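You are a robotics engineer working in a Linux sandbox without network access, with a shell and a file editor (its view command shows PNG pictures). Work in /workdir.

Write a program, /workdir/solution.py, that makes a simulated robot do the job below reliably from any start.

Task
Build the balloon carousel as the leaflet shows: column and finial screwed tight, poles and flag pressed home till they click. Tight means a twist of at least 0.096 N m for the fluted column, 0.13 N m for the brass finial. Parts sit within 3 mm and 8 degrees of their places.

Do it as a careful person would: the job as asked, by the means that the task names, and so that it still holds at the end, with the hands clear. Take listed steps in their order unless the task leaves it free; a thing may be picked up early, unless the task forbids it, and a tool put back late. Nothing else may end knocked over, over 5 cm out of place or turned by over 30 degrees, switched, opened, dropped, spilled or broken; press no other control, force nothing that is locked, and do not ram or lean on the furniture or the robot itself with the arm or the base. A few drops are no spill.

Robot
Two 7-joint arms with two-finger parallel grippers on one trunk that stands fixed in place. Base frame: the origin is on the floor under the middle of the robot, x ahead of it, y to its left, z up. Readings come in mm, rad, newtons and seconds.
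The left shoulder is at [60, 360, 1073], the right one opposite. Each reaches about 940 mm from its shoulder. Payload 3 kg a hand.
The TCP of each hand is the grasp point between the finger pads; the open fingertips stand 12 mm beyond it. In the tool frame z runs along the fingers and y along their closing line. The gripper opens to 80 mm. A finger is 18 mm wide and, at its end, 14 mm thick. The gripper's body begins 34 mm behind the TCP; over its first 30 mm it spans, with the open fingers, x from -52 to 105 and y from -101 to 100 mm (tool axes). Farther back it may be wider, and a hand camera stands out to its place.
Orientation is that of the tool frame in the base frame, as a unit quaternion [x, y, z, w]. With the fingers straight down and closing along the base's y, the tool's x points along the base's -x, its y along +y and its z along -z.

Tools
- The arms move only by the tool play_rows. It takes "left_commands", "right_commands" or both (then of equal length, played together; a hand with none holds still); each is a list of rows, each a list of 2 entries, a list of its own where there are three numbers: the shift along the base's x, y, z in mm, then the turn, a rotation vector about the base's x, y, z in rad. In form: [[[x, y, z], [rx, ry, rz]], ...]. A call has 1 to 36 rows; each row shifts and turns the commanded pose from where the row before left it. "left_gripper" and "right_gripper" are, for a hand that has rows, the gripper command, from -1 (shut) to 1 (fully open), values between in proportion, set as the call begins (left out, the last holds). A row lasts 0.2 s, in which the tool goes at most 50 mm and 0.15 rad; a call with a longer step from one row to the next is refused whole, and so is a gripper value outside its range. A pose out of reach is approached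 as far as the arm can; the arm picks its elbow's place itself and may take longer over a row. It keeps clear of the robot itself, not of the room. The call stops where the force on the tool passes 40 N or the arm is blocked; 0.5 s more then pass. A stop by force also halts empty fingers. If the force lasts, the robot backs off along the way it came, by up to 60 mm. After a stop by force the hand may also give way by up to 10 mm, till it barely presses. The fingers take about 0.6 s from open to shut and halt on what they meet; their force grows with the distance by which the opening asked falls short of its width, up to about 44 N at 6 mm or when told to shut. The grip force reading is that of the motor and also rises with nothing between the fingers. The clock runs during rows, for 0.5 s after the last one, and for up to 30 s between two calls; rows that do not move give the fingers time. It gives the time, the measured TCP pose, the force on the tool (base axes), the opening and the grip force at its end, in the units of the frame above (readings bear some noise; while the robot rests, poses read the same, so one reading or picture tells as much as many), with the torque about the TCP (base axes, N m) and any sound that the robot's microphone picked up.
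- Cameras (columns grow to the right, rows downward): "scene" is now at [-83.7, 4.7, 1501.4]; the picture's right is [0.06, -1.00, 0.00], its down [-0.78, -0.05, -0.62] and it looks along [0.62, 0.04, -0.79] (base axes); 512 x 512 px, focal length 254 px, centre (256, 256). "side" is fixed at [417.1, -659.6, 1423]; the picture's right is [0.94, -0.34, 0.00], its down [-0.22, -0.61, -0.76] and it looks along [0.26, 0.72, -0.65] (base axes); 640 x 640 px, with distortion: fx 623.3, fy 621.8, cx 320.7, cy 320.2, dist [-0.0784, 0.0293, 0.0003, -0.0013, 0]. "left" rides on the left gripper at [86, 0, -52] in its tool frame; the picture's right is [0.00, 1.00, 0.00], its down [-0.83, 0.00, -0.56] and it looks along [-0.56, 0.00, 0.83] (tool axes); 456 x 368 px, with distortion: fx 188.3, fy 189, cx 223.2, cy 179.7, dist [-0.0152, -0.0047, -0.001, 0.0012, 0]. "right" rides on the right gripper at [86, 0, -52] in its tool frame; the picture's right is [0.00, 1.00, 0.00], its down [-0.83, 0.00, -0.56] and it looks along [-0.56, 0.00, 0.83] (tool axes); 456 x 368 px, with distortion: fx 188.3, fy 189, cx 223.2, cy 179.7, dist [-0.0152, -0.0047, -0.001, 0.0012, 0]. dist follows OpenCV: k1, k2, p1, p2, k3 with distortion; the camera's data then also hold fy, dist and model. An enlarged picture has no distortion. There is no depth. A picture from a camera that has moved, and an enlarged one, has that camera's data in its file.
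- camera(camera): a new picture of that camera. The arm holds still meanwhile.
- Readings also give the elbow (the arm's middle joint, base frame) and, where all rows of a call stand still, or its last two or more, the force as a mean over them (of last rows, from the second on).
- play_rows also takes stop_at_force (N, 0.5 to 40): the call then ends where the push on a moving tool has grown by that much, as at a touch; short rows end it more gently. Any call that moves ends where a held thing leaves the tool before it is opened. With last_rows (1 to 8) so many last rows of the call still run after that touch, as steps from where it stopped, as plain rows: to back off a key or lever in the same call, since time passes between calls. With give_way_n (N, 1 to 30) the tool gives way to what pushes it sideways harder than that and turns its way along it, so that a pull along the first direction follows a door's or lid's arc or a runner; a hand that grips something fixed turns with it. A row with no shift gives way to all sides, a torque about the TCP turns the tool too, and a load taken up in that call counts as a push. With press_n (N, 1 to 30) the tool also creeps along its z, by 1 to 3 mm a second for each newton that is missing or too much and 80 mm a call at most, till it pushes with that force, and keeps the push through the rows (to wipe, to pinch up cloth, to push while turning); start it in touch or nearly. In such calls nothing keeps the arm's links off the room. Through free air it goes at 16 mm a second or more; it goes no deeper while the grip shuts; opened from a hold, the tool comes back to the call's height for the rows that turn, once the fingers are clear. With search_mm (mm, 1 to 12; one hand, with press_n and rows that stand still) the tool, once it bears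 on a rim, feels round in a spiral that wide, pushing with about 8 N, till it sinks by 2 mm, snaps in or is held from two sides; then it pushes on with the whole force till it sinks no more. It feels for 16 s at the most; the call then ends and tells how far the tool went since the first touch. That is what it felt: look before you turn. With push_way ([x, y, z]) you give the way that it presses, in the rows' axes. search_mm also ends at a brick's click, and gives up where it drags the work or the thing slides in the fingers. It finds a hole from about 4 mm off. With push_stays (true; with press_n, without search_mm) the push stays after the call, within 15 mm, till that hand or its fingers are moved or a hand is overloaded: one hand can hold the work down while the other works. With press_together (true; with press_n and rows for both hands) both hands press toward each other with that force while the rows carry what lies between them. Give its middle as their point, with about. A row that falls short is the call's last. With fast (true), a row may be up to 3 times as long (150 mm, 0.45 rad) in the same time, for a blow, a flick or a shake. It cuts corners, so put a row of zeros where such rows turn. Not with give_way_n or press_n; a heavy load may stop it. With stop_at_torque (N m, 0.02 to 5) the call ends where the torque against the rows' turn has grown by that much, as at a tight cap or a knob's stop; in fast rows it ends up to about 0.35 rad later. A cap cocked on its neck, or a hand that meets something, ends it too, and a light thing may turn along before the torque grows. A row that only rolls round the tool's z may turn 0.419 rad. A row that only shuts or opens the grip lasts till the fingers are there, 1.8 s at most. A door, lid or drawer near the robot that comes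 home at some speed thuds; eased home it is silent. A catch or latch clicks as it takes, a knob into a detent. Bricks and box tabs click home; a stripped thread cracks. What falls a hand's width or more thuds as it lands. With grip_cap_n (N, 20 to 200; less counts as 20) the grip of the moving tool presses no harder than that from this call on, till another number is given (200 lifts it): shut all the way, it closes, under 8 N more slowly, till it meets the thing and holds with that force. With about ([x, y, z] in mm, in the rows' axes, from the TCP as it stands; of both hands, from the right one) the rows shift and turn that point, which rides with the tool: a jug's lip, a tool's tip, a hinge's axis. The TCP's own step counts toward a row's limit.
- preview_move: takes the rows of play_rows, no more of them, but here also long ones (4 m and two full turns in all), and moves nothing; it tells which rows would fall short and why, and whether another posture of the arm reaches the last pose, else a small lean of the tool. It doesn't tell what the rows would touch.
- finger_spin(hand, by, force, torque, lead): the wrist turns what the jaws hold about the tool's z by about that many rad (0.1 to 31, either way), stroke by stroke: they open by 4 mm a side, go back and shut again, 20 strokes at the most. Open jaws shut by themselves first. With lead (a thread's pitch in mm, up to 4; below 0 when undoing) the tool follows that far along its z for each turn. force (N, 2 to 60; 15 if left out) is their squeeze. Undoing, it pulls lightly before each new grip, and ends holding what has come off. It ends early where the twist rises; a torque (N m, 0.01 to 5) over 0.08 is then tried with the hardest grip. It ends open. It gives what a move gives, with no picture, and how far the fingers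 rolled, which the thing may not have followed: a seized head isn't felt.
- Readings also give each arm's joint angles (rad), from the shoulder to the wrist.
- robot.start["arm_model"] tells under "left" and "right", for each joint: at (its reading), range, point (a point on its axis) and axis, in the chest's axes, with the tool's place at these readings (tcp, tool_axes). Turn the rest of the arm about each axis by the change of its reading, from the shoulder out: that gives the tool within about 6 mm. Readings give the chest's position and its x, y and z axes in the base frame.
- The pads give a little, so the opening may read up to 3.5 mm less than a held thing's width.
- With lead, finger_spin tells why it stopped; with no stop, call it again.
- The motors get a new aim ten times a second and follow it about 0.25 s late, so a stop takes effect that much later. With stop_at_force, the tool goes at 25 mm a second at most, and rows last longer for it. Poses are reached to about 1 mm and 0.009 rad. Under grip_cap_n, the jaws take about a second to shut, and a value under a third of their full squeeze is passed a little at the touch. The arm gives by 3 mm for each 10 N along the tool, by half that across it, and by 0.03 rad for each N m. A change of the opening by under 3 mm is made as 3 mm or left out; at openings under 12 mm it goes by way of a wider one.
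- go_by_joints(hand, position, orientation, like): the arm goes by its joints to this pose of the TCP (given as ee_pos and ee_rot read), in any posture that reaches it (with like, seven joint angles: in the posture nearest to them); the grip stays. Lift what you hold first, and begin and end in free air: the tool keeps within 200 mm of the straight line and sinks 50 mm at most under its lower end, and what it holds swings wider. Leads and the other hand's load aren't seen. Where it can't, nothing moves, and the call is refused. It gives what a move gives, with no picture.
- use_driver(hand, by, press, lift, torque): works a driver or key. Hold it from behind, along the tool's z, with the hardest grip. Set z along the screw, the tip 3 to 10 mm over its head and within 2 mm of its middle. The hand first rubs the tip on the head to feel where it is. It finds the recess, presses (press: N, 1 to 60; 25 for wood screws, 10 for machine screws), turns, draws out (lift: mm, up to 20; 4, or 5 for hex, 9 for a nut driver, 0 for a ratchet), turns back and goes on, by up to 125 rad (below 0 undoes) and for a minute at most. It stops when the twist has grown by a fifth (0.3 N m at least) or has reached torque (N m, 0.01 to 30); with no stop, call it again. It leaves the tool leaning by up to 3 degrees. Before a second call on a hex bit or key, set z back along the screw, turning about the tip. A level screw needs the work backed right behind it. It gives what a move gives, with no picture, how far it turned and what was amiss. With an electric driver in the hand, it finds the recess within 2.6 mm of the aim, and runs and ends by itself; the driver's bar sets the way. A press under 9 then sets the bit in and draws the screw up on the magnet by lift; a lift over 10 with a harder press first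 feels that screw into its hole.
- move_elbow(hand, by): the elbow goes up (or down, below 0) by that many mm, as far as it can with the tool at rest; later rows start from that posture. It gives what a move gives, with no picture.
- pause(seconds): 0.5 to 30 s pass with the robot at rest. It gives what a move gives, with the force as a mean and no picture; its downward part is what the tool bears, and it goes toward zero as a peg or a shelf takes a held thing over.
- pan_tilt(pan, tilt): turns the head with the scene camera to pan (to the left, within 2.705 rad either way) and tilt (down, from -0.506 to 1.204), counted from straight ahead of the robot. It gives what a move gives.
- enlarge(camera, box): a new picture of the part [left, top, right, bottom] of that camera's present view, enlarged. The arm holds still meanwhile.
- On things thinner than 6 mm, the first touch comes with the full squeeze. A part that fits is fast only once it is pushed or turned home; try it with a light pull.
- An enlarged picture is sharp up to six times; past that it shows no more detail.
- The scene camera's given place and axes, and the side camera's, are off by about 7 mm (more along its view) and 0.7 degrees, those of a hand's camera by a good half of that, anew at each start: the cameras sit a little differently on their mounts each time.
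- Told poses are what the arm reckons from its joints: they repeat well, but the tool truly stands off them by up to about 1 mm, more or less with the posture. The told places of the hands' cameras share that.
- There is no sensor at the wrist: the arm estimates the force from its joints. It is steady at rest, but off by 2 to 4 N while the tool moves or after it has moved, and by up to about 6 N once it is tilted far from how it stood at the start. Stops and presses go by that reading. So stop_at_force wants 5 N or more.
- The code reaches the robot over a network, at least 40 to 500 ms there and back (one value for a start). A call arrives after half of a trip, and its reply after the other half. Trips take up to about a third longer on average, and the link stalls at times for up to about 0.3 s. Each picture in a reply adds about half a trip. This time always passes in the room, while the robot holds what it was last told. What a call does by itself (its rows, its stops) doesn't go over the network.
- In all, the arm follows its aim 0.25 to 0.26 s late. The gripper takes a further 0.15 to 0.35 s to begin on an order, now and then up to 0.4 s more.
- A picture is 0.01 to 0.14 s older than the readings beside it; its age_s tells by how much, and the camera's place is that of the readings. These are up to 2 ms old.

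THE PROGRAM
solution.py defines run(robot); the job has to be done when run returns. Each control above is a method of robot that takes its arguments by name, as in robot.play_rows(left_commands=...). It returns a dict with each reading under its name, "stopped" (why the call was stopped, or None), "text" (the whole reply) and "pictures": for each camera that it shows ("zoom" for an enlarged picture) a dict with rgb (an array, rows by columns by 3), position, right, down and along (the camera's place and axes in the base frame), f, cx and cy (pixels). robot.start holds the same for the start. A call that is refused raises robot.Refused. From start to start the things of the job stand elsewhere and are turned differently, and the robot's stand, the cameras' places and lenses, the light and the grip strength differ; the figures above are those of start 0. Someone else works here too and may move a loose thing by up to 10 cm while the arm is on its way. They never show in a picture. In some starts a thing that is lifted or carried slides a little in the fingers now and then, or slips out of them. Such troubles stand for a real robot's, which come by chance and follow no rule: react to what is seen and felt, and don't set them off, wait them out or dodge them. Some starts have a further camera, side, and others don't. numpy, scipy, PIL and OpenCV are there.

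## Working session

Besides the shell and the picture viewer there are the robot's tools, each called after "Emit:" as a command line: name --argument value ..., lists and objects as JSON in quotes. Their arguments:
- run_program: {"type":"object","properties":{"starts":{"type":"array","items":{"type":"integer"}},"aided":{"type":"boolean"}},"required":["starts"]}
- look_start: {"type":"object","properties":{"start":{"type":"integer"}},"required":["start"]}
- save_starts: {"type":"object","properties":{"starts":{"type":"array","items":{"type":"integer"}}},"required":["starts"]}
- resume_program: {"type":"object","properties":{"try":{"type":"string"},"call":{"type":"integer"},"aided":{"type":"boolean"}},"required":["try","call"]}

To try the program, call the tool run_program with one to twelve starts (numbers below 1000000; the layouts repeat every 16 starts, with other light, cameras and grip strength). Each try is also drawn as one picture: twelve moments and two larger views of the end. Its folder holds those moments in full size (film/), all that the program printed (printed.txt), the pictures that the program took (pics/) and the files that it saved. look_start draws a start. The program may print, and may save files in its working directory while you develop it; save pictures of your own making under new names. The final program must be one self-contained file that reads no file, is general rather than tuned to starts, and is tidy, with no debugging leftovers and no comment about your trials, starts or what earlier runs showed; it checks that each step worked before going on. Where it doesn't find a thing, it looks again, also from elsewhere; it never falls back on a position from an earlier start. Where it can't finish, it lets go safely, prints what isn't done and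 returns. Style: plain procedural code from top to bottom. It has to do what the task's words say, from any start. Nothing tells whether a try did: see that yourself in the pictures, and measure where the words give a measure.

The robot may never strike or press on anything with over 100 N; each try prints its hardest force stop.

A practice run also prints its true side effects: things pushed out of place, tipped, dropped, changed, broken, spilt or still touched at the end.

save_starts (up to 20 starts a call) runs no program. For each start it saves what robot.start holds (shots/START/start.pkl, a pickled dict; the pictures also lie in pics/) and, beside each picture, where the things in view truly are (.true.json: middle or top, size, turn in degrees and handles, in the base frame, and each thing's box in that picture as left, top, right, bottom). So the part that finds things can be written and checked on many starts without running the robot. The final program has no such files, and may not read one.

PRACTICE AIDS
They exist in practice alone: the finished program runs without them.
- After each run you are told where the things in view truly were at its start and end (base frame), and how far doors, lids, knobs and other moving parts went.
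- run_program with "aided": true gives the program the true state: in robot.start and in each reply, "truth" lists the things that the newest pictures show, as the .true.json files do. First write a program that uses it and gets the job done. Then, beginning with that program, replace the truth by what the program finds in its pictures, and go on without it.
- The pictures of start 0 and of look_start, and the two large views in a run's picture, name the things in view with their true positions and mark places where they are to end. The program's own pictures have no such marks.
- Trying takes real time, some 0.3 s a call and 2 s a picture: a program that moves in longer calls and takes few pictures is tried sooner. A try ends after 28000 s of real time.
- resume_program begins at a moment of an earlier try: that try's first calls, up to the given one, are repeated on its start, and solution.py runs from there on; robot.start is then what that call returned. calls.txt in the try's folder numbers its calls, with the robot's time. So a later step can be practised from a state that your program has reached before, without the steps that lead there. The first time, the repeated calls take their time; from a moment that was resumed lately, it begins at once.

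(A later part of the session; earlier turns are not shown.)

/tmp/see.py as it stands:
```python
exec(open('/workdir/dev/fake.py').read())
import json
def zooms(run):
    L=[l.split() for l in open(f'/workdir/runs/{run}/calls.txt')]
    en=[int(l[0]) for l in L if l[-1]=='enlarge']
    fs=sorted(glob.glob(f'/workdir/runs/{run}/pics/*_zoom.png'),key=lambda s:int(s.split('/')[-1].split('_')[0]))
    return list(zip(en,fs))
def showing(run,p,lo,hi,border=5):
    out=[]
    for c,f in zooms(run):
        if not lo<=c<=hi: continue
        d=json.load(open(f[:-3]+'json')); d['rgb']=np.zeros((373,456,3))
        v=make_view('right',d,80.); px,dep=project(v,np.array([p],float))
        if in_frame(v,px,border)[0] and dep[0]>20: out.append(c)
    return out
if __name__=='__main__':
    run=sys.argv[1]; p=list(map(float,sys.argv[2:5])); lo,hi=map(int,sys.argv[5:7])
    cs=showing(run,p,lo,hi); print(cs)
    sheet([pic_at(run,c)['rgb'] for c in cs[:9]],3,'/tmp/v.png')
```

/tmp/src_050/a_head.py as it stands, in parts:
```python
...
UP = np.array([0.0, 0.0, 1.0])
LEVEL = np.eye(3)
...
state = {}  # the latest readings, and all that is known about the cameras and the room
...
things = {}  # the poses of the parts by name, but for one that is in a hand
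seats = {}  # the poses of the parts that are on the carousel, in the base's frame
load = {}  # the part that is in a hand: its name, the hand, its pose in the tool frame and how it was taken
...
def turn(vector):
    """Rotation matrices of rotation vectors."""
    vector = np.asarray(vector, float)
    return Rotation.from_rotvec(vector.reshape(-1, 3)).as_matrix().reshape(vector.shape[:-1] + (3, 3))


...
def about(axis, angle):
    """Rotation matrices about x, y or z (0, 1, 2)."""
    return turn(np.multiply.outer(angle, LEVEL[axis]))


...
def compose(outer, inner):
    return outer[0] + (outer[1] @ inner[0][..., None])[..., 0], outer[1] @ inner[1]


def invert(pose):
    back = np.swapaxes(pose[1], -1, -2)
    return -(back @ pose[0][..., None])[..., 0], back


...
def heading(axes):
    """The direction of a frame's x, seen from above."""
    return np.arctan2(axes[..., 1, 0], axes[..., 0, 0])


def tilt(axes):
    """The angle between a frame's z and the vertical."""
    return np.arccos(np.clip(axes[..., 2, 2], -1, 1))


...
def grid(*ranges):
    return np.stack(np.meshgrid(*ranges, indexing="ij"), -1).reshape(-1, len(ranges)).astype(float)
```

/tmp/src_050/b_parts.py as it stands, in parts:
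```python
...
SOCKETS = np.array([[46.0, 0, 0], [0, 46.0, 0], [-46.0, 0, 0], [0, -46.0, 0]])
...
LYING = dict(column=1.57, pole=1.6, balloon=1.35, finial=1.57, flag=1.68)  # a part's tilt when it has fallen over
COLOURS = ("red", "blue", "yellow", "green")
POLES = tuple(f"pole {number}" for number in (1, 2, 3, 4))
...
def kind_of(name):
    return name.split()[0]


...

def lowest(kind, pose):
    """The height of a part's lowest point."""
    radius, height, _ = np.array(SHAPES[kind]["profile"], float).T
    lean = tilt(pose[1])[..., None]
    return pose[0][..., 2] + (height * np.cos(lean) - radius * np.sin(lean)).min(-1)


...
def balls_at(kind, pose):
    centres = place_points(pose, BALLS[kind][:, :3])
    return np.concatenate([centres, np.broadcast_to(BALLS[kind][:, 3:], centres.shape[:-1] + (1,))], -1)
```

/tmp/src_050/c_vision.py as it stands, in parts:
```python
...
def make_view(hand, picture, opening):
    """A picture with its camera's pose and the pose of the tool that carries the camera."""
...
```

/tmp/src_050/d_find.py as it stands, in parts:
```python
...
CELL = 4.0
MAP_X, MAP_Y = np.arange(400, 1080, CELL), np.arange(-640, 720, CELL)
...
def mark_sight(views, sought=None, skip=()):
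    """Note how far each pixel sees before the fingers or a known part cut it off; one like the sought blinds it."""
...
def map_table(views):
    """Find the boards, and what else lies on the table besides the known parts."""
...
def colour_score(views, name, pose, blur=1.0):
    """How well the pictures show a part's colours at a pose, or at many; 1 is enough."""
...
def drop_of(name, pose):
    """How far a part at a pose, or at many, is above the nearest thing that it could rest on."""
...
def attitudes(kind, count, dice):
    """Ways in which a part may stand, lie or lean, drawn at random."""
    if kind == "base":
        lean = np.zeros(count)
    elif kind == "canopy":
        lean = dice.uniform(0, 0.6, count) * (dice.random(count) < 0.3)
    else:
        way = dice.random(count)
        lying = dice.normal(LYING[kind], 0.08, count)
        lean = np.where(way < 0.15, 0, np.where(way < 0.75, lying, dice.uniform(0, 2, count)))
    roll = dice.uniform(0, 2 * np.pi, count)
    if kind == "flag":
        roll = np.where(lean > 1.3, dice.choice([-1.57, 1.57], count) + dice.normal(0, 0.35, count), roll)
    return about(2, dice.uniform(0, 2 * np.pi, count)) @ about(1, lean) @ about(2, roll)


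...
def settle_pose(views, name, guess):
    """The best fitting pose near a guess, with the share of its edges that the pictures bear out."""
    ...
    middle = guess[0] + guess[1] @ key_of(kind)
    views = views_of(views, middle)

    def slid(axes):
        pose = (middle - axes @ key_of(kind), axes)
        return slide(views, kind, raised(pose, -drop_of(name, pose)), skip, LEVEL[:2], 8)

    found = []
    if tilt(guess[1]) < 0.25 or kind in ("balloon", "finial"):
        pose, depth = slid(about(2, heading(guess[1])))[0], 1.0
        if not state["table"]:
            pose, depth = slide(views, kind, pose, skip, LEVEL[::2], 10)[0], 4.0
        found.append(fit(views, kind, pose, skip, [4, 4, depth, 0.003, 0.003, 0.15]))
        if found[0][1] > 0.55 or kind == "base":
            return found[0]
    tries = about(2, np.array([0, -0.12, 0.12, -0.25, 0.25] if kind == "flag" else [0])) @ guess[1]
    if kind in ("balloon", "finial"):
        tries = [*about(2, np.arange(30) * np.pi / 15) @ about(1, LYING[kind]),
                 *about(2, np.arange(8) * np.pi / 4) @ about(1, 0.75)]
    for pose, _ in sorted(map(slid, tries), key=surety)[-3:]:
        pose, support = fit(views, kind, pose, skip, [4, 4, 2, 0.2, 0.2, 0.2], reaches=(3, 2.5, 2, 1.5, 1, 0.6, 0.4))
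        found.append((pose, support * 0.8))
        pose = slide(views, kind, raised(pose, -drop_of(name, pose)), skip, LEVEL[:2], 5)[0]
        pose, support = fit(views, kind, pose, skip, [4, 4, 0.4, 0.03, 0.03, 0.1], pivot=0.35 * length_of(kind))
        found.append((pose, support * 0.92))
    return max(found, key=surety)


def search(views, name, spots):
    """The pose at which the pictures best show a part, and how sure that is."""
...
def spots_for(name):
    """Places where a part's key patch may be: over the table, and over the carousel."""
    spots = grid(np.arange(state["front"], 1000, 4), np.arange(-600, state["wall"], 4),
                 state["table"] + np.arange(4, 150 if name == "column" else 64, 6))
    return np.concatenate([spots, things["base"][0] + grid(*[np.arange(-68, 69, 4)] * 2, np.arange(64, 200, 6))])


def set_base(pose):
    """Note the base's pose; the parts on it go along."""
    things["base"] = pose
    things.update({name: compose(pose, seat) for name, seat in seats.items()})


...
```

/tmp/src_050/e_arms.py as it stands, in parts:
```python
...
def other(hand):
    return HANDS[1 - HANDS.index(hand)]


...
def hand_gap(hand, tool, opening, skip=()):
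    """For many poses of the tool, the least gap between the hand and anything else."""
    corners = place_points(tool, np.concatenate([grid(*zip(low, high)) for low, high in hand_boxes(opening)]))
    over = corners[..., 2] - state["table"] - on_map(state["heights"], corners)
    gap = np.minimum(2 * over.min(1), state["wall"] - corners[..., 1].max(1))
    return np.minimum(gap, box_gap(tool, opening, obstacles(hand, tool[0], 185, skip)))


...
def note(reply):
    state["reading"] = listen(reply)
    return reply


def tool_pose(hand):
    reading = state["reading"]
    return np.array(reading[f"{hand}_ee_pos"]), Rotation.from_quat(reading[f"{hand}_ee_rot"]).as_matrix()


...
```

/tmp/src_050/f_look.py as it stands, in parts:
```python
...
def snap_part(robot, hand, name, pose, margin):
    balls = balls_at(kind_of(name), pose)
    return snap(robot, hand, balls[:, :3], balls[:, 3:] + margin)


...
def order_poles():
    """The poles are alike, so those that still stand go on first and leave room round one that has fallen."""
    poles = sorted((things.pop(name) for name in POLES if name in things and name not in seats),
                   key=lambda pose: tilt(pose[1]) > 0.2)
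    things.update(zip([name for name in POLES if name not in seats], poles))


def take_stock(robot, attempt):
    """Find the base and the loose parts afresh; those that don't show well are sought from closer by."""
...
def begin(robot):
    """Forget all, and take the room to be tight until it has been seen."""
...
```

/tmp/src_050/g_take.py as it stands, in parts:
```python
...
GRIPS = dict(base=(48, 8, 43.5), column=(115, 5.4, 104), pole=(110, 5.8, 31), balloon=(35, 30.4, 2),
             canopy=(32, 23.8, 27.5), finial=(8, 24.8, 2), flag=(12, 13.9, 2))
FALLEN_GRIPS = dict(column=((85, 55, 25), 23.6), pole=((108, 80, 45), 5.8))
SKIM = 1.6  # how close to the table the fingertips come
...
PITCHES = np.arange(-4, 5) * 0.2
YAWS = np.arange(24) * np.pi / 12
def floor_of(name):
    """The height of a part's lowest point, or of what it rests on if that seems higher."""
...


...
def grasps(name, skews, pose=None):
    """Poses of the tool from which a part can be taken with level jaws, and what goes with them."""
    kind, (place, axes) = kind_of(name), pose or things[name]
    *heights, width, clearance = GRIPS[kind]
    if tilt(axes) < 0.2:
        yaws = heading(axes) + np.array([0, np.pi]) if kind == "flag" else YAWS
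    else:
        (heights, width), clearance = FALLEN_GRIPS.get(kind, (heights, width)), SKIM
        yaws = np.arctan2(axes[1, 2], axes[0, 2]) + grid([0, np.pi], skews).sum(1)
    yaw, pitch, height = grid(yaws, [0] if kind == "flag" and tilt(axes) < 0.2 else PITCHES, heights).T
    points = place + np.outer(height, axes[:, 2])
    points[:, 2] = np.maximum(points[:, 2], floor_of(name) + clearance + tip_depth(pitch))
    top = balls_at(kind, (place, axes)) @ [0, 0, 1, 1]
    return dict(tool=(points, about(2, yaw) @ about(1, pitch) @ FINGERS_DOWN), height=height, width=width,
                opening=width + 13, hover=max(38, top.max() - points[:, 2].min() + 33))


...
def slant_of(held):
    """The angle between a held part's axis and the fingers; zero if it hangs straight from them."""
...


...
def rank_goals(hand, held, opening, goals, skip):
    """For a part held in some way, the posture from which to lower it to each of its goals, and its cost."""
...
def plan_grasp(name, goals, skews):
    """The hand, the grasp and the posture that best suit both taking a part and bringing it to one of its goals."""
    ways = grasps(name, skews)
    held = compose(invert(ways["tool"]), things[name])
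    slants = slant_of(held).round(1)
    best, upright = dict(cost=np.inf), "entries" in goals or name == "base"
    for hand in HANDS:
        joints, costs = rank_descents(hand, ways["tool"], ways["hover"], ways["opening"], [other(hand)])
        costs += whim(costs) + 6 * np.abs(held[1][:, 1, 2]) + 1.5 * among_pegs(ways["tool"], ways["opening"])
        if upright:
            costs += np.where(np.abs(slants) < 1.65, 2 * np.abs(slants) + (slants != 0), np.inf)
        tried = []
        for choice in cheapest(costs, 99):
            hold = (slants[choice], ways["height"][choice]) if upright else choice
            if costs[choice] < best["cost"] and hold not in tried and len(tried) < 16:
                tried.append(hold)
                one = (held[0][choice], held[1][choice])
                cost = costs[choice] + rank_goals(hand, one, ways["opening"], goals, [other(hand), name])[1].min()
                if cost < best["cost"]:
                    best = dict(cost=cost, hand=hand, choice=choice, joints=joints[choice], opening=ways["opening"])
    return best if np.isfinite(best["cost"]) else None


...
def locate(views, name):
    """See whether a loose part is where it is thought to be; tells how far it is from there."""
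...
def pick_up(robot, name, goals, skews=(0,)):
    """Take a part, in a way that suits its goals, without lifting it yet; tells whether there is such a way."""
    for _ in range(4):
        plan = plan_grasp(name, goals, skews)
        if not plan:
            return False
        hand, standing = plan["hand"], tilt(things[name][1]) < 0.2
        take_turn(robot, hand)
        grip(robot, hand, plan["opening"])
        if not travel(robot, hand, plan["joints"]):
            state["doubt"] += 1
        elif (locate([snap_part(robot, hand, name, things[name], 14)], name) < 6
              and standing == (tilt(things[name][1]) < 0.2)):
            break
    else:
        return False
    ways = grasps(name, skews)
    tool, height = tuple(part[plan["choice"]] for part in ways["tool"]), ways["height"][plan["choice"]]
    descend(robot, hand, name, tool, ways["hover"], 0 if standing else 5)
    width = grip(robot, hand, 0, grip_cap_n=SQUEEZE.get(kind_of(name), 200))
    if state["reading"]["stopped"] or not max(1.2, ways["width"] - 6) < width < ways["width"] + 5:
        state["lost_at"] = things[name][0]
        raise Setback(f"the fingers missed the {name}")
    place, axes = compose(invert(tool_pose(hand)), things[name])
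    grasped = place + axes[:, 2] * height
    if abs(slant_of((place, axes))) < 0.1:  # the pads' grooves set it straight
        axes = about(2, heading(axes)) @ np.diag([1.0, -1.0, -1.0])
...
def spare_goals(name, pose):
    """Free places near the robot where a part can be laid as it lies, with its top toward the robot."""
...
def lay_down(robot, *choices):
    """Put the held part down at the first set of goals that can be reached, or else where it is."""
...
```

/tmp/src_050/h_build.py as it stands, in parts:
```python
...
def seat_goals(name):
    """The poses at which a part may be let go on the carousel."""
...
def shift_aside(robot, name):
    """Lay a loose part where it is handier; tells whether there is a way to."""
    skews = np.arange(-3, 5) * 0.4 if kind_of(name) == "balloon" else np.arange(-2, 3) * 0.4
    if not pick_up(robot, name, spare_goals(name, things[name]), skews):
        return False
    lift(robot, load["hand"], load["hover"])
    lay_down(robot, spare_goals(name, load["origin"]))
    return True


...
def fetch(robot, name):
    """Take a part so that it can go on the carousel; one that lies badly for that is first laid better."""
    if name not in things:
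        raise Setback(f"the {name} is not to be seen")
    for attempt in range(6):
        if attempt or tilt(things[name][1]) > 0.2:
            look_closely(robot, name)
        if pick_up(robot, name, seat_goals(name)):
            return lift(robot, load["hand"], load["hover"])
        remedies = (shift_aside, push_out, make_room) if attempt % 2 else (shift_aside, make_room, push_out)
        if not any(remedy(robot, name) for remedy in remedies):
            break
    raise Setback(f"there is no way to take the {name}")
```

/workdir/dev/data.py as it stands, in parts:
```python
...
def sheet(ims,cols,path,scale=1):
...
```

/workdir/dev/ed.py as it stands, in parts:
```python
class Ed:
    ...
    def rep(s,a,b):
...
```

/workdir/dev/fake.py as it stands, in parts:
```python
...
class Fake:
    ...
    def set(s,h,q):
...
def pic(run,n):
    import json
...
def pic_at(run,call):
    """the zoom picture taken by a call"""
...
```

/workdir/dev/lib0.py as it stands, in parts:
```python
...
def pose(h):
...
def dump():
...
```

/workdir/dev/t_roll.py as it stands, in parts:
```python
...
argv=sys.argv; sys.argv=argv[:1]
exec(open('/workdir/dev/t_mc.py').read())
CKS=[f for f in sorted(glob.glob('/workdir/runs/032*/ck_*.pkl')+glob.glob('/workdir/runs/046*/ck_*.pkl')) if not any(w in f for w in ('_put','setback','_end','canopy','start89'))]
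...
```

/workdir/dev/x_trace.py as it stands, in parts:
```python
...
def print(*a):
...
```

View /tmp/v.png

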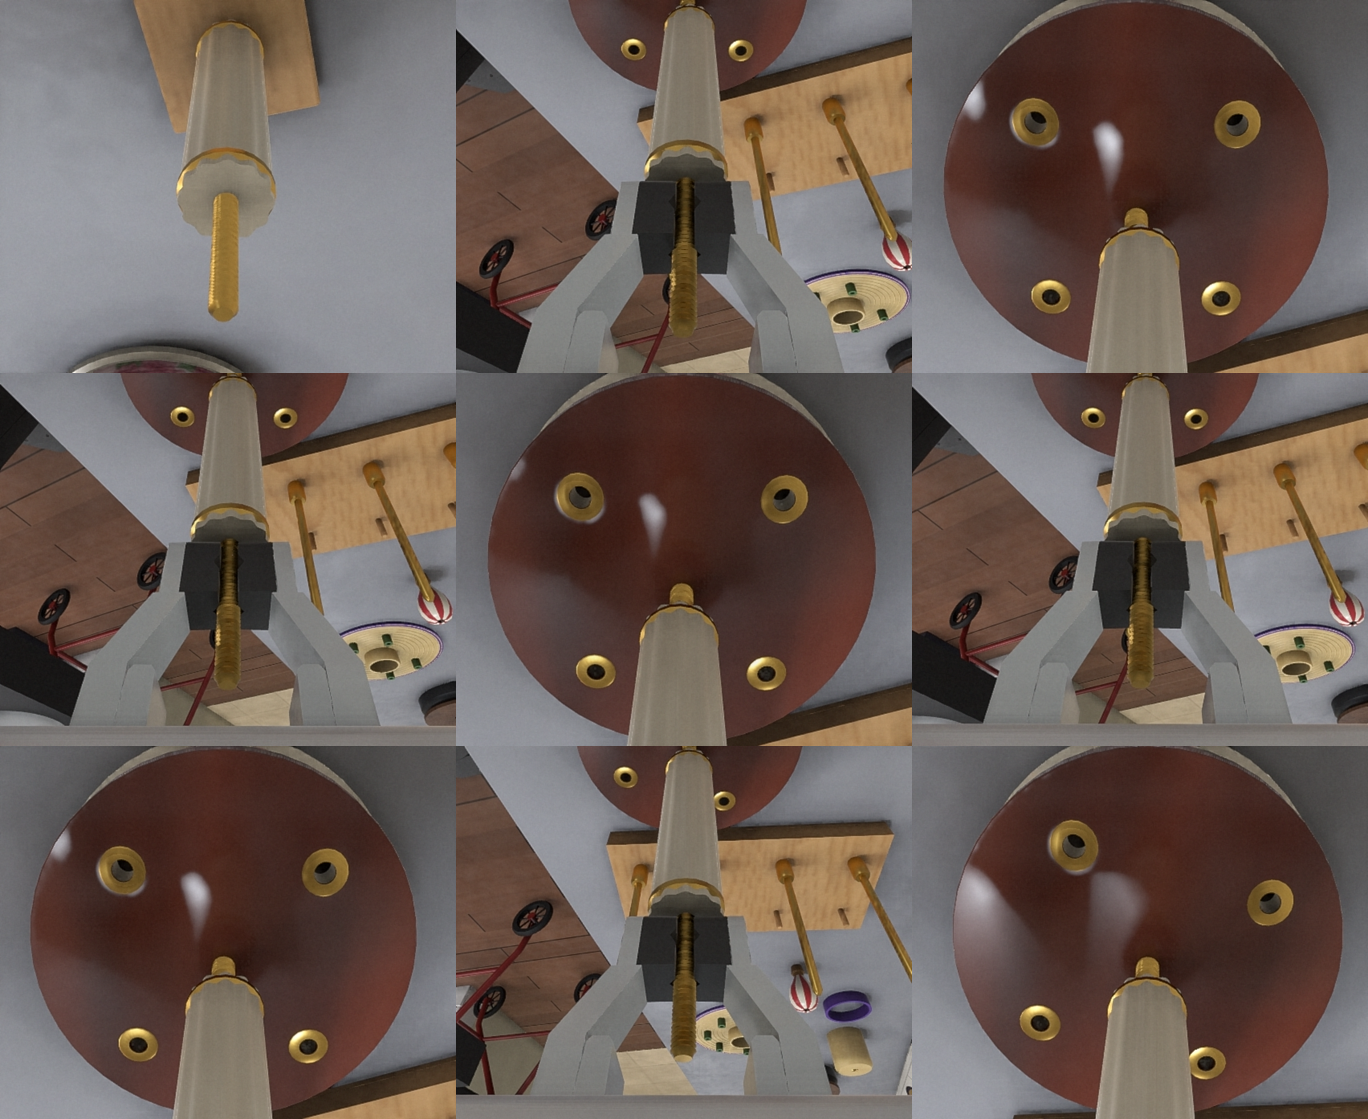

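```bash
cd /workdir; python3 - <<'E'
import sys; sys.path.insert(0,'/workdir/dev')
from ed import Ed
with Ed('src/b_parts.py') as e:
    e.rep('''COLOURS = (''','''# the tilts at which a round part may come to rest, and in how many directions to try each
RESTS = dict(balloon=((0.75, 8), (1.35, 30), (2.1, 12), (2.73, 10), (np.pi, 1)),
             finial=((0.75, 8), (1.57, 30), (2.2, 16)))
STANDING, FALLEN, HEADLONG = range(3)
COLOURS = (''')
    e.rep('''def lowest(kind, pose):''','''def stance(pose):
    """Whether a part stands, has fallen over or has its foot in the air."""
    return np.searchsorted([0.2, 2.0], tilt(pose[1]))


def lowest(kind, pose):''')
with Ed('src/d_find.py') as e:
    e.rep('''        lean = np.where(way < 0.15, 0, np.where(way < 0.75, lying, dice.uniform(0, 2, count)))
''','''        leaning = np.minimum(dice.uniform(0, 4 if kind in RESTS else 2, count), np.pi)
        lean = np.where(way < 0.15, 0, np.where(way < (0.6 if kind in RESTS else 0.75), lying, leaning))
''')
    e.rep('''    if tilt(guess[1]) < 0.25 or kind in ("balloon", "finial"):''','''    if tilt(guess[1]) < 0.25 or kind in RESTS:''')
    e.rep('''    if kind in ("balloon", "finial"):
        tries = [*about(2, np.arange(30) * np.pi / 15) @ about(1, LYING[kind]),
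                 *about(2, np.arange(8) * np.pi / 4) @ about(1, 0.75)]
''','''    if kind in RESTS:
        tries = [axes for lean, count in RESTS[kind]
                 for axes in about(2, np.arange(count) * 2 * np.pi / count) @ about(1, lean)]
''')
with Ed('src/g_take.py') as e:
    e.rep('''    kind, (place, axes) = kind_of(name), pose or things[name]
    *heights, width, clearance = GRIPS[kind]
    if tilt(axes) < 0.2:
        yaws = heading(axes) + np.array([0, np.pi]) if kind == "flag" else YAWS
    else:
        (heights, width), clearance = FALLEN_GRIPS.get(kind, (heights, width)), SKIM
        yaws = np.arctan2(axes[1, 2], axes[0, 2]) + grid([0, np.pi], skews).sum(1)
    yaw, pitch, height = grid(yaws, [0] if kind == "flag" and tilt(axes) < 0.2 else PITCHES, heights).T
''','''    kind, (place, axes) = kind_of(name), pose or things[name]
    (*heights, width, clearance), yaws, pitches = GRIPS[kind], YAWS, PITCHES
    if stance((place, axes)) != STANDING:
        (heights, width), clearance = FALLEN_GRIPS.get(kind, (heights, width)), SKIM
    elif kind == "flag":
        yaws, pitches = heading(axes) + np.array([0, np.pi]), [0]
    if stance((place, axes)) == FALLEN:
        yaws = np.arctan2(axes[1, 2], axes[0, 2]) + grid([0, np.pi], skews).sum(1)
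    yaw, pitch, height = grid(yaws, pitches, heights).T
''')
    e.rep('''(slants != 0), np.inf)
''','''(slants != 0), np.inf)
        elif stance(things[name]) == HEADLONG:  # leaning far to one side, the hand can turn it far to the other
            costs += 5 * np.abs(slants)
''')
    e.rep('''        hand, standing = plan["hand"], tilt(things[name][1]) < 0.2
''','''        hand, before = plan["hand"], stance(things[name])
''')
    e.rep('''        elif (locate([snap_part(robot, hand, name, things[name], 14)], name) < 6
              and standing == (tilt(things[name][1]) < 0.2)):
''','''        elif locate([snap_part(robot, hand, name, things[name], 14)], name) < 6 and stance(things[name]) == before:
''')
    e.rep('''0 if standing else 5)''','''0 if before == STANDING else 5)''')
with Ed('src/h_build.py') as e:
    e.rep('''    """Lay a loose part where it is handier; tells whether there is a way to."""''','''    """Lay a loose part where it is handier, and on its side if it is upside down; tells whether there is a way to."""''')
    e.rep('''    lay_down(robot, spare_goals(name, load["origin"]))
    return True
''','''    place, axes = load["origin"]
    hinge, angles = tool_pose(load["hand"])[1][:, 1] * np.sign(slant_of(load["pose"])), [0]
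    if stance(load["origin"]) == HEADLONG:
        angles = np.linspace(min(tilt(axes) - LYING[kind_of(name)], 1.3), 0, 14)
    lay_down(robot, *(spare_goals(name, (place, turn(angle * hinge) @ axes)) for angle in angles))
    return True
''')
    e.rep('''        if attempt or tilt(things[name][1]) > 0.2:''','''        if attempt or stance(things[name]) != STANDING:''')
with Ed('src/f_look.py') as e:
    e.rep('''    poles = sorted((things.pop(name) for name in POLES if name in things and name not in seats),
                   key=lambda pose: tilt(pose[1]) > 0.2)
''','''    poles = sorted((things.pop(name) for name in POLES if name in things and name not in seats), key=stance)
''')
E
awk 'length>120' src/*.py; cat dev/data.py | head -40; cat dev/x_trace.py; ls shots | head -50
```

```text
import pickle,glob,numpy as np
def survey_log(s):
    L=pickle.load(open(glob.glob(f'/workdir/runs/01[45]_start{s}/log.pkl')[0],'rb'))
    import json
    th={}
    for f in sorted(glob.glob(f'/workdir/shots/{s%16}/pics/*.true.json')):
        for t in json.load(open(f))['things']: th[(t['name'],round(t['centre'][0]/8),round(t['centre'][1]/8))]=t
    out=list(th.values())
    for t in L[-1]['things']:
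        if all(np.linalg.norm(np.array(t['centre'])-o['centre'])>4 for o in out): out.append(t)
    return L[:-1],out,L[-1]['start']
def sheet(ims,cols,path,scale=1):
    import cv2
    h=max(i.shape[0] for i in ims); w=max(i.shape[1] for i in ims)
    M=np.zeros((h*((len(ims)+cols-1)//cols),w*cols,3),np.uint8)
    for k,i in enumerate(ims):
        if i.ndim==2: i=np.stack([i]*3,-1)
        M[k//cols*h:k//cols*h+i.shape[0],k%cols*w:k%cols*w+i.shape[1]]=np.clip(i,0,255)
    if scale!=1: M=cv2.resize(M,None,fx=scale,fy=scale,interpolation=cv2.INTER_AREA if scale<1 else cv2.INTER_CUBIC)
    cv2.imwrite(path,M[...,::-1])
def truths(s):
    return survey_log(16+s%16)[1]
def cal_log(s):
    return pickle.load(open(glob.glob(f'/workdir/runs/*_start{s}/log.pkl')[0],'rb'))
import time as _t, pickle as _p, functools as _f, traceback as _tb, builtins as _b
np.set_printoptions(suppress=True,linewidth=200,precision=2)
_T0=_t.time(); _R={}
def _log(*a):
    with open('trace.txt','a') as f: _b.print(*a,file=f)
def print(*a):
    _log('>>>>>>',*a); _R['said']=_R.get('said',0)+1
    if _R['said']<6 or not str(a[0]).startswith('Looking'): _b.print(str(a[0])[:110])
def _short(x):
    if isinstance(x,dict): return '{..}'
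    if isinstance(x,tuple) and len(x)==2 and isinstance(x[1],np.ndarray) and x[1].shape==(3,3):
        return f"<{x[0].round(1)} h{np.degrees(heading(x[1])):.0f} t{np.degrees(tilt(x[1])):.1f}>"
    if isinstance(x,(tuple,)): return '('+','.join(_short(y) for y in x)+')'
    if isinstance(x,list): return f'[{len(x)}]'
    if isinstance(x,np.ndarray): return str(x.round(2)) if x.size<8 else f'arr{x.shape}'
    if isinstance(x,(float,np.floating)): return f'{x:.2f}'
    if isinstance(x,(str,int,bool,np.integer,np.bool_)) or x is None: return str(x)
    return ''
_D=[0]
def _wrap(name,after=None,only=None):
    if name not in globals(): return
    f=globals()[name]
    def g(*a,**k):
        if only and _R.get('stack',[''])[-1] not in only: return f(*a,**k)
        _R.setdefault('stack',['']).append(name); _D[0]+=1; out='!'
        try:
            r=f(*a,**k); out=_short(r); return r
        except Exception as ex:
            if not isinstance(ex,Setback) and not getattr(ex,'told',0):
                _log(_tb.format_exc()); ex.told=1
            raise
        finally:
            _D[0]-=1; _R['stack'].pop()
            try: extra=after(*a) if after else ''
            except Exception as ex: extra='?'
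            _log(f"{state['reading']['time']:6.0f} {_R.get('n',0):4d} "+' '*_D[0]+name,' '.join(s for s in map(_short,a) if s),' '.join(f'{x}={_short(y)}' for x,y in k.items()),'->',out,extra)
    globals()[name]=g
def _force(r,h,*a): return f"z {tool_pose(h)[0].round(1)} F {state['reading'][h+'_force']} op {opening_of(h)} clicked {state['clicked']}"
_wrap('take_stock',lambda *a:'\n'+'\n'.join(f'      {n} {_short(p)}' for n,p in things.items())+f"\n      levels {[round(float(v),1) for v in state['levels'].values()]} wall {state['wall']:.0f} offs {[(o*[1,1,1,1e3,1e3,1e3]).round(1) for o in state['offset'].values()]}")
for n in ('fit_part','bring_base_near','clear_the_way','shift_aside','look_closely','come_down_on','run_down','look_at_seat','look_at_tip','carry','lay_down','calibrate','tighten','gauge','base_turn','shows_in_place','put_back','find_base','back_off','finish','put_on','push_out'): _wrap(n)
_wrap('locate',lambda v,n:_short(things[n]))
_wrap('pick_up',lambda *a:load and f"{load['hand']} w {load['width']} slant {np.degrees(slant_of(load['pose'])):.0f} {_short(load['pose'])}")
_wrap('look_at_load',lambda *a:_short(load['pose'])+_short(load_pose()))
_wrap('fit_load')
_wrap('look_at_base',lambda *a:_short(things['base']))
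_wrap('inspect',lambda r,h,n,*a:_short(seats.get(n)))
_wrap('fit',only=('gauge','look_at_tip','look_at_base','shows_in_place'))
_wrap('search',only=('locate','take_stock'))
_wrap('lower',_force); _wrap('press',_force)
class _Robot:
    def __init__(s,r): s.r=r; s.start=r.start; s.Refused=r.Refused
    def __getattr__(s,n):
        def call(**k):
            _R['n']=_R.get('n',0)+1
            rec=dict(n=_R['n'],name=n,args=k,stack=list(_R.get('stack',[])))
            try: out=getattr(s.r,n)(**k)
            except s.Refused as ex:
                _log('            *** REFUSED',_R['n'],n,str(ex)[:200]); _p.dump(dict(rec,refused=str(ex)),open('calls.pkl','ab')); _R['n']-=1; raise
            _p.dump(dict(rec,out={a:b for a,b in out.items() if a!='pictures'}),open('calls.pkl','ab'))
            lines=[l[:90] for l in out['text'].split('\n') if l.startswith(('heard','stopped')) and 'changed by as much as was asked' not in l and 'rose to the torque' not in l]
            if n=='finger_spin': lines+=[str(out['time'])]+[l for l in out['text'].split('\n') if 'rolled' in l or 'rose' in l]
            if n=='go_by_joints':
                d=np.array(out[k['hand']+'_joint angles'])-k['like']
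                if np.abs(d).max()>0.15: lines+=['posture off by '+str(d.round(2))]
            if lines: _log('            ***',_R['n'],n,lines)
            return out
        return call
def _keep(name):
    _p.dump((_R.get('n',0),name,{k:v for k,v in state.items() if k!='views'},dict(arms),dict(things),dict(seats),dict(load)),open(f"ck_{_R.get('n',0):04d}_{name.replace(' ','')}.pkl",'wb'))
_fit_part=fit_part
def fit_part(robot,name):
    _keep(name); return _fit_part(robot,name)
_put_on=put_on
def put_on(robot,name):
    _keep('put'+name); return _put_on(robot,name)
_back_off=back_off
def back_off(robot):
    _keep('setback'); return _back_off(robot)
_run=run
def run(robot):
    _run(_Robot(robot))
    _keep('end')
    print(f'real {_t.time()-_T0:.0f} cpu {_t.process_time():.0f}')
0
1
10
11
12
13
14
15
2
3
4
5
6
7
8
9
```

Emit:
save_starts --starts '[114,122]'

```text
shots/114: start.pkl, pics/000_scene.true.json, pics/000_right.true.json, pics/000_left.true.json, pics/000_side.true.json
shots/122: start.pkl, pics/000_scene.true.json, pics/000_right.true.json, pics/000_left.true.json, pics/000_side.true.json
```

```bash
cd /workdir; cat > dev/t_head2.py <<'E'
exec(open('/tmp/see.py').read().split("if __name__")[0])
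class Replay(Fake):
    def __init__(s,start,run): Fake.__init__(s,start); s.say=False; s.run=run; s.k=0; s.r['stopped']=None
    def enlarge(s,camera,box): s.k+=1; return dict(pictures=dict(zoom=pic(s.run,s.k-1)))
def setup(s):
    run=f'051_start{s}'; f=f'/tmp/st_{s}.pkl'; import os
    r=Replay(pickle.load(open(f'/workdir/shots/{s}/start.pkl','rb')),run); begin(r)
    if not os.path.exists(f):
        take_stock(r,0); pickle.dump((dict(state),dict(things)),open(f,'wb'))
    a,b=pickle.load(open(f,'rb')); state.update(a); things.update(b)
    return r,run
def hand_of(run,c):
    return None
def show(p): return f"{(p[0]+p[1][:,2]*25).round(1)} tilt {tilt(p[1]):.2f}" if p else None
if __name__=='__main__':
  for s,name,base,yaw,first,close in ((114,'balloon blue',(678,9),104,277,[]),(122,'balloon red',(657,-81),56,272,[316,318])):
    r,run=setup(s)
    for n in ('column',*POLES): things.pop(n)
    set_base((np.r_[base,state['table']],about(2,np.radians(yaw+45))))
    seats['column']=(42*UP,LEVEL)
    for n,k in zip(POLES,SOCKETS): seats[n]=(k+31*UP,LEVEL)
    set_base(things['base']); things.pop(name)
    cs=[c for c,f in zooms(run) if c>first][:16]
    V=[make_view('right' if i<8 else 'left',pic_at(run,c),80.) for i,c in enumerate(cs)]
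    t=time.time(); p,sure=search(V,name,spots_for(name)); print(s,show(p),sure,time.time()-t)
    things[name]=p
    for g in ([[c] for c in close]+[close] if close else []):
        W=[make_view('right',pic_at(run,c),80.) for c in g]; things[name]=p
        mark_sight(W,name); q,sure=settle_pose(W,name,p); print('   close',g,show(q),sure,colour_score(W,name,q))
    things[name]=p
    print('seat plan',plan_grasp(name,seat_goals(name),(0,)))
    skews=np.arange(-3,5)*0.4
    t=time.time(); plan=plan_grasp(name,spare_goals(name,p),skews); print(plan,time.time()-t)
    ways=grasps(name,skews); tool=tuple(x[plan['choice']] for x in ways['tool']); held=compose(invert(tool),p); print('tool',tool[0],tool[1][:,2],tool[1][:,0],'slant',slant_of(held))
    r.set(plan['hand'],plan['joints']); note(r.r); del things[name]
    hinge=tool[1][:,1]*np.sign(slant_of(held))
    for a in np.linspace(1.5,0.8,8):
        g=spare_goals(name,(p[0],turn(a*hinge)@p[1])); j,c=rank_goals(plan['hand'],held,ways['opening'],g,[other(plan['hand'])])
        tl=compose(g['poses'],invert(held)); print(round(a,2),'tilt',tilt(g['poses'][1][0]).round(2),'n',np.isfinite(c).sum(),c.min().round(2),'gap',hand_gap(plan['hand'],tl,ways['opening'],[other(plan['hand'])]).max().round(1))
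E
python3 dev/t_head2.py
```

```text
114 [ 567.9 -174.9  744.5] tilt 3.13 0.4592274738890481 23.233858823776245
seat plan None
{'cost': np.float64(15.936700830861003), 'hand': 'left', 'choice': np.int64(116), 'joints': array([ 0.87,  0.85,  0.  ,  1.6 , -1.41,  0.59, -1.07]), 'opening': 43.4} 1.9051108360290527
tool [ 567.79 -174.99  735.93] [ 0.72 -0.   -0.7 ] [ 0.7  -0.    0.72] slant -2.330419912465465
1.5 tilt 1.63 n 0 inf gap -39.2
1.4 tilt 1.73 n 0 inf gap -15.0
1.3 tilt 1.83 n 15 -0.76 gap 9.8
1.2 tilt 1.93 n 19 -1.5 gap 13.2
1.1 tilt 2.03 n 21 -1.48 gap 14.2
1.0 tilt 2.13 n 24 -1.33 gap 15.9
0.9 tilt 2.23 n 30 -1.14 gap 18.2
0.8 tilt 2.33 n 35 -0.91 gap 20.3
122 [ 640.2 -387.6  745.5] tilt 3.10 0.5445486511110277 3.1778323650360107
   close [316] [ 639.4 -389.2  745.7] tilt 3.12 0.6443327076060573 1.3754709485482122
   close [318] [ 639.4 -389.   745.7] tilt 3.12 0.651279070461483 1.2328551511698091
   close [316, 318] [ 639.4 -389.2  745.7] tilt 3.12 0.6153231365365949 1.4734244646642756
seat plan None
None 0.025559186935424805Traceback (most recent call last):
  File "/workdir/dev/t_head2.py", line 34, in <module>
    ways=grasps(name,skews); tool=tuple(x[plan['choice']] for x in ways['tool']); held=compose(invert(tool),p); print('tool',tool[0],tool[1][:,2],tool[1][:,0],'slant',slant_of(held))
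                                  ~~~~~^^^^^^^^^^^^^^^^^^^^^^^^^^^^^^^^^^^^^^^^^
  File "/workdir/dev/t_head2.py", line 34, in <genexpr>
    ways=grasps(name,skews); tool=tuple(x[plan['choice']] for x in ways['tool']); held=compose(invert(tool),p); print('tool',tool[0],tool[1][:,2],tool[1][:,0],'slant',slant_of(held))
                                          ~~~~^^^^^^^^^^
TypeError: 'NoneType' object is not subscriptable
```

```bash
cd /workdir; python3 - <<'E'
import re
s=open('dev/t_head2.py').read()
s=s.replace("    things[name]=p\n    print('seat plan'","    things[name]=p; map_table(V); ways=grasps(name,(0,)); print('gaps',np.sort(hand_gap('right',ways['tool'],43.4,['left']))[-20:],floor_of(name),drop_of(name,p),ways['tool'][0][:9,2],state['table'])\n    print('seat plan'")
open('dev/t_head2.py','w').write(s)
E
python3 dev/t_head2.py
```

```text
114 [ 567.9 -174.9  744.5] tilt 3.13 0.4592274738890481 24.020627737045288
gaps [2.39 2.39 2.4  2.4  2.73 3.2  3.2  3.2  3.2  3.2  3.2  3.2  3.2  3.2  3.2  3.2  3.2  3.2  3.2  3.2 ] 719.514268655558 -0.02142008600446843 [735.93 736.1  735.67 734.66 734.53 734.66 735.67 736.1  735.93] 719.514268655558
seat plan None
{'cost': np.float64(15.936700830861003), 'hand': 'left', 'choice': np.int64(116), 'joints': array([ 0.87,  0.85,  0.  ,  1.6 , -1.41,  0.59, -1.07]), 'opening': 43.4} 2.0172007083892822
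tool [ 567.79 -174.99  735.93] [ 0.72 -0.   -0.7 ] [ 0.7  -0.    0.72] slant -2.330419912465465
1.5 tilt 1.63 n 0 inf gap -39.2
1.4 tilt 1.73 n 0 inf gap -15.0
1.3 tilt 1.83 n 15 -0.76 gap 9.8
1.2 tilt 1.93 n 19 -1.5 gap 13.2
1.1 tilt 2.03 n 21 -1.48 gap 14.2
1.0 tilt 2.13 n 24 -1.33 gap 15.9
0.9 tilt 2.23 n 30 -1.14 gap 18.2
0.8 tilt 2.33 n 35 -0.91 gap 20.3
122 [ 640.2 -387.6  745.5] tilt 3.10 0.5445486511110277 3.254925489425659
   close [316] [ 639.4 -389.2  745.7] tilt 3.12 0.6443327076060573 1.3754709485482122
   close [318] [ 639.4 -389.   745.7] tilt 3.12 0.651279070461483 1.2328551511698091
   close [316, 318] [ 639.4 -389.2  745.7] tilt 3.12 0.6153231365365949 1.4734244646642756
gaps [-5.11 -4.52 -3.36 -2.61 -2.61 -1.85 -1.85 -1.1  -0.98 -0.98 -0.98 -0.98 -0.98 -0.98 -0.65 -0.05 -0.05 -0.02 -0.02  1.88] 720.5387065747409 -0.19123064587677163 [736.96 737.12 736.7  735.69 735.47 735.69 736.7  737.12 736.96] 720.5387065747409
seat plan None
None 0.021764278411865234Traceback (most recent call last):
  File "/workdir/dev/t_head2.py", line 34, in <module>
    ways=grasps(name,skews); tool=tuple(x[plan['choice']] for x in ways['tool']); held=compose(invert(tool),p); print('tool',tool[0],tool[1][:,2],tool[1][:,0],'slant',slant_of(held))
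                                  ~~~~~^^^^^^^^^^^^^^^^^^^^^^^^^^^^^^^^^^^^^^^^^
  File "/workdir/dev/t_head2.py", line 34, in <genexpr>
    ways=grasps(name,skews); tool=tuple(x[plan['choice']] for x in ways['tool']); held=compose(invert(tool),p); print('tool',tool[0],tool[1][:,2],tool[1][:,0],'slant',slant_of(held))
                                          ~~~~^^^^^^^^^^
TypeError: 'NoneType' object is not subscriptable
```

```bash
cd /workdir; cat > dev/t_head3.py <<'E'
exec(open('dev/t_head2.py').read().split("if __name__")[0])
s,name,base,yaw,first=122,'balloon red',(657,-81),56,272
r,run=setup(s)
for n in ('column',*POLES): things.pop(n)
set_base((np.r_[base,state['table']],about(2,np.radians(yaw+45))))
seats['column']=(42*UP,LEVEL)
for n,k in zip(POLES,SOCKETS): seats[n]=(k+31*UP,LEVEL)
set_base(things['base']); things.pop(name)
cs=[c for c,f in zooms(run) if c>first][:16]
V=[make_view('right' if i<8 else 'left',pic_at(run,c),80.) for i,c in enumerate(cs)]
p,sure=search(V,name,spots_for(name)); things[name]=p; map_table(V)
im=np.clip(state['heights']*4,0,255).astype(np.uint8); im=np.stack([im]*3,-1)
for n,q in things.items():
    for b in balls_at(kind_of(n),q): cv2.circle(im,(int((b[1]-MAP_Y[0])/CELL),int((b[0]-MAP_X[0])/CELL)),int(b[3]/CELL),(255,0,0),-1)
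sheet([im[::-1,::-1]],1,'/tmp/v.png',4)
skews=np.arange(-3,5)*0.4
print('green',plan_grasp('balloon green',spare_goals('balloon green',things['balloon green']),skews))
things.pop('balloon green')
ways=grasps(name,(0,)); g=hand_gap('right',ways['tool'],43.4,['left']).reshape(24,9); print(g.round())
plan=plan_grasp(name,spare_goals(name,p),skews); print(plan)
tool=tuple(x[plan['choice']] for x in ways['tool']); held=compose(invert(tool),p); print('tool',tool[0],tool[1][:,2],tool[1][:,0],'slant',slant_of(held))
E
python3 dev/t_head3.py
```

```text
Traceback (most recent call last):
  File "/workdir/dev/t_head3.py", line 1, in <module>
    exec(open('dev/t_head2.py').read().split("if __name__")[0])
    ~~~~^^^^^^^^^^^^^^^^^^^^^^^^^^^^^^^^^^^^^^^^^^^^^^^^^^^^^^^
  File "<string>", line 1
    exec(open('/tmp/see.py').read().split("
                                          ^
SyntaxError: unterminated string literal (detected at line 1)
```

View /tmp/v.png

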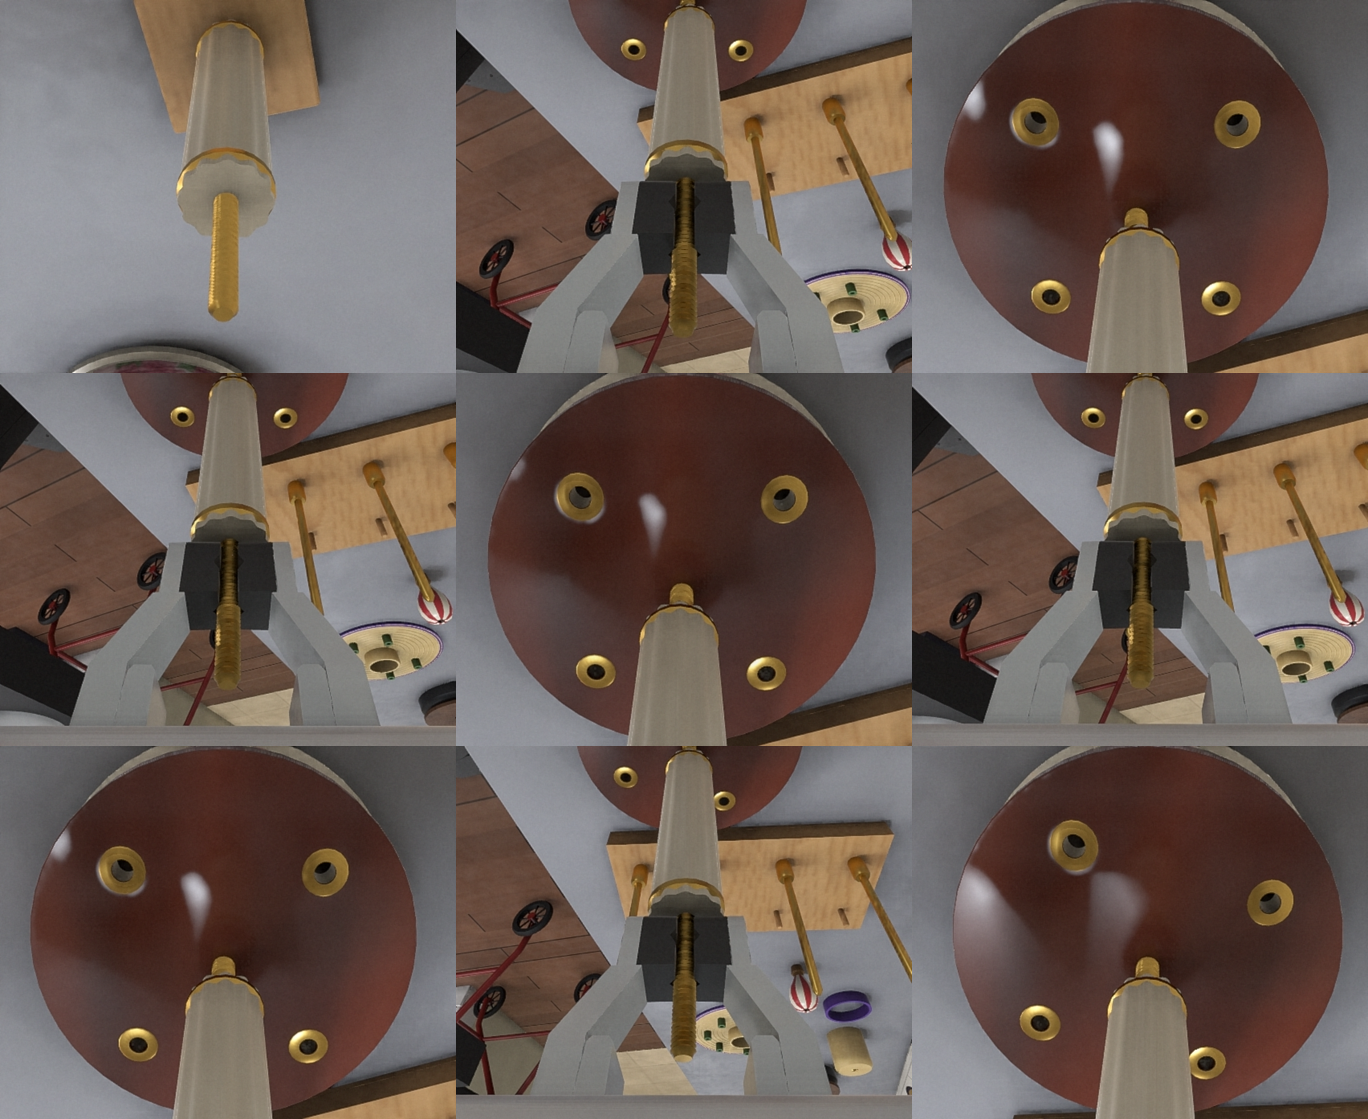

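```bash
cd /workdir; sed -i '1s/.*/exec(open("dev\/t_head2.py").read().split("\\nif __name__")[0])/' dev/t_head3.py; python3 dev/t_head3.py
```

```text
green {'cost': np.float64(7.567153498125818), 'hand': 'right', 'choice': np.int64(111), 'joints': array([ 0.01,  0.68,  0.  ,  1.77,  0.  ,  0.89, -3.13]), 'opening': 43.4}
[[ -69.  -43.  -31.  -21.  -12.  -21.  -31.  -43.  -58.]
 [ -69.  -43.  -31.  -21.  -12.  -21.  -31.  -43.  -58.]
 [ -69.  -43.  -31.  -21.  -12.   -5.    1.    2.   -1.]
 [ -69.  -43.  -31.  -21.  -12.   -5.    1.    3.    3.]
 [-179. -133.  -85.  -39.   -1.   -0.    3.    3.    3.]
 [-179. -133.  -85.  -39.   -1.   -0.    3.    3.   -7.]
 [-179. -133.  -85.  -39.   -1.    0.    3.    3.    2.]
 [-179. -133.  -85.  -39.   -1.    0.    3.    3.    2.]
 [-179. -133.  -85.  -39.   -1.    0.    3.    3.    2.]
 [-179. -133.  -85.  -39.   -1.   -0.    3.    3.    3.]
 [ -69.  -43.  -31.  -21.  -12.   -5.    1.    2.    3.]
 [ -69.  -43.  -31.  -21.  -12.  -21.  -31.    2.   -1.]
 [ -69.  -43.  -31.  -21.  -12.  -21.  -31.  -43.  -58.]
 [ -69.  -43.  -31.  -21.  -12.  -21.  -31.  -43.  -58.]
 [ -69.  -23.   -9.   -7.  -12.  -21.  -31.  -43.  -58.]
 [ -69.  -59.  -11.   -5.  -12.  -21.  -36.  -62.  -91.]
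 [-105.  -59.  -11.   -0.   -1.  -13.  -36.  -62.  -91.]
 [-105.  -59.  -11.   -0.   -1.  -13.  -36.  -62.  -91.]
 [-105.  -59.  -11.    0.   -1.  -13.  -36.  -62.  -91.]
 [-105.  -59.  -11.    0.   -1.  -13.  -36.  -62.  -91.]
 [-105.  -59.  -11.    0.   -1.  -13.  -36.  -62.  -91.]
 [ -69.  -23.    1.   -0.   -1.  -21.  -36.  -62.  -91.]
 [ -69.  -23.    1.   -5.  -12.  -21.  -36.  -62.  -91.]
 [ -69.  -23.  -31.  -21.  -12.  -21.  -31.  -43.  -58.]]
{'cost': np.float64(16.23788318728017), 'hand': 'right', 'choice': np.int64(35), 'joints': array([ 0.11,  0.85,  0.  ,  1.5 , -0.47,  1.47, -0.46]), 'opening': 43.4}
tool [ 640.15 -387.2   736.96] [-0.51 -0.51 -0.7 ] [-0.49 -0.49  0.72] slant -2.3218383079676035
```

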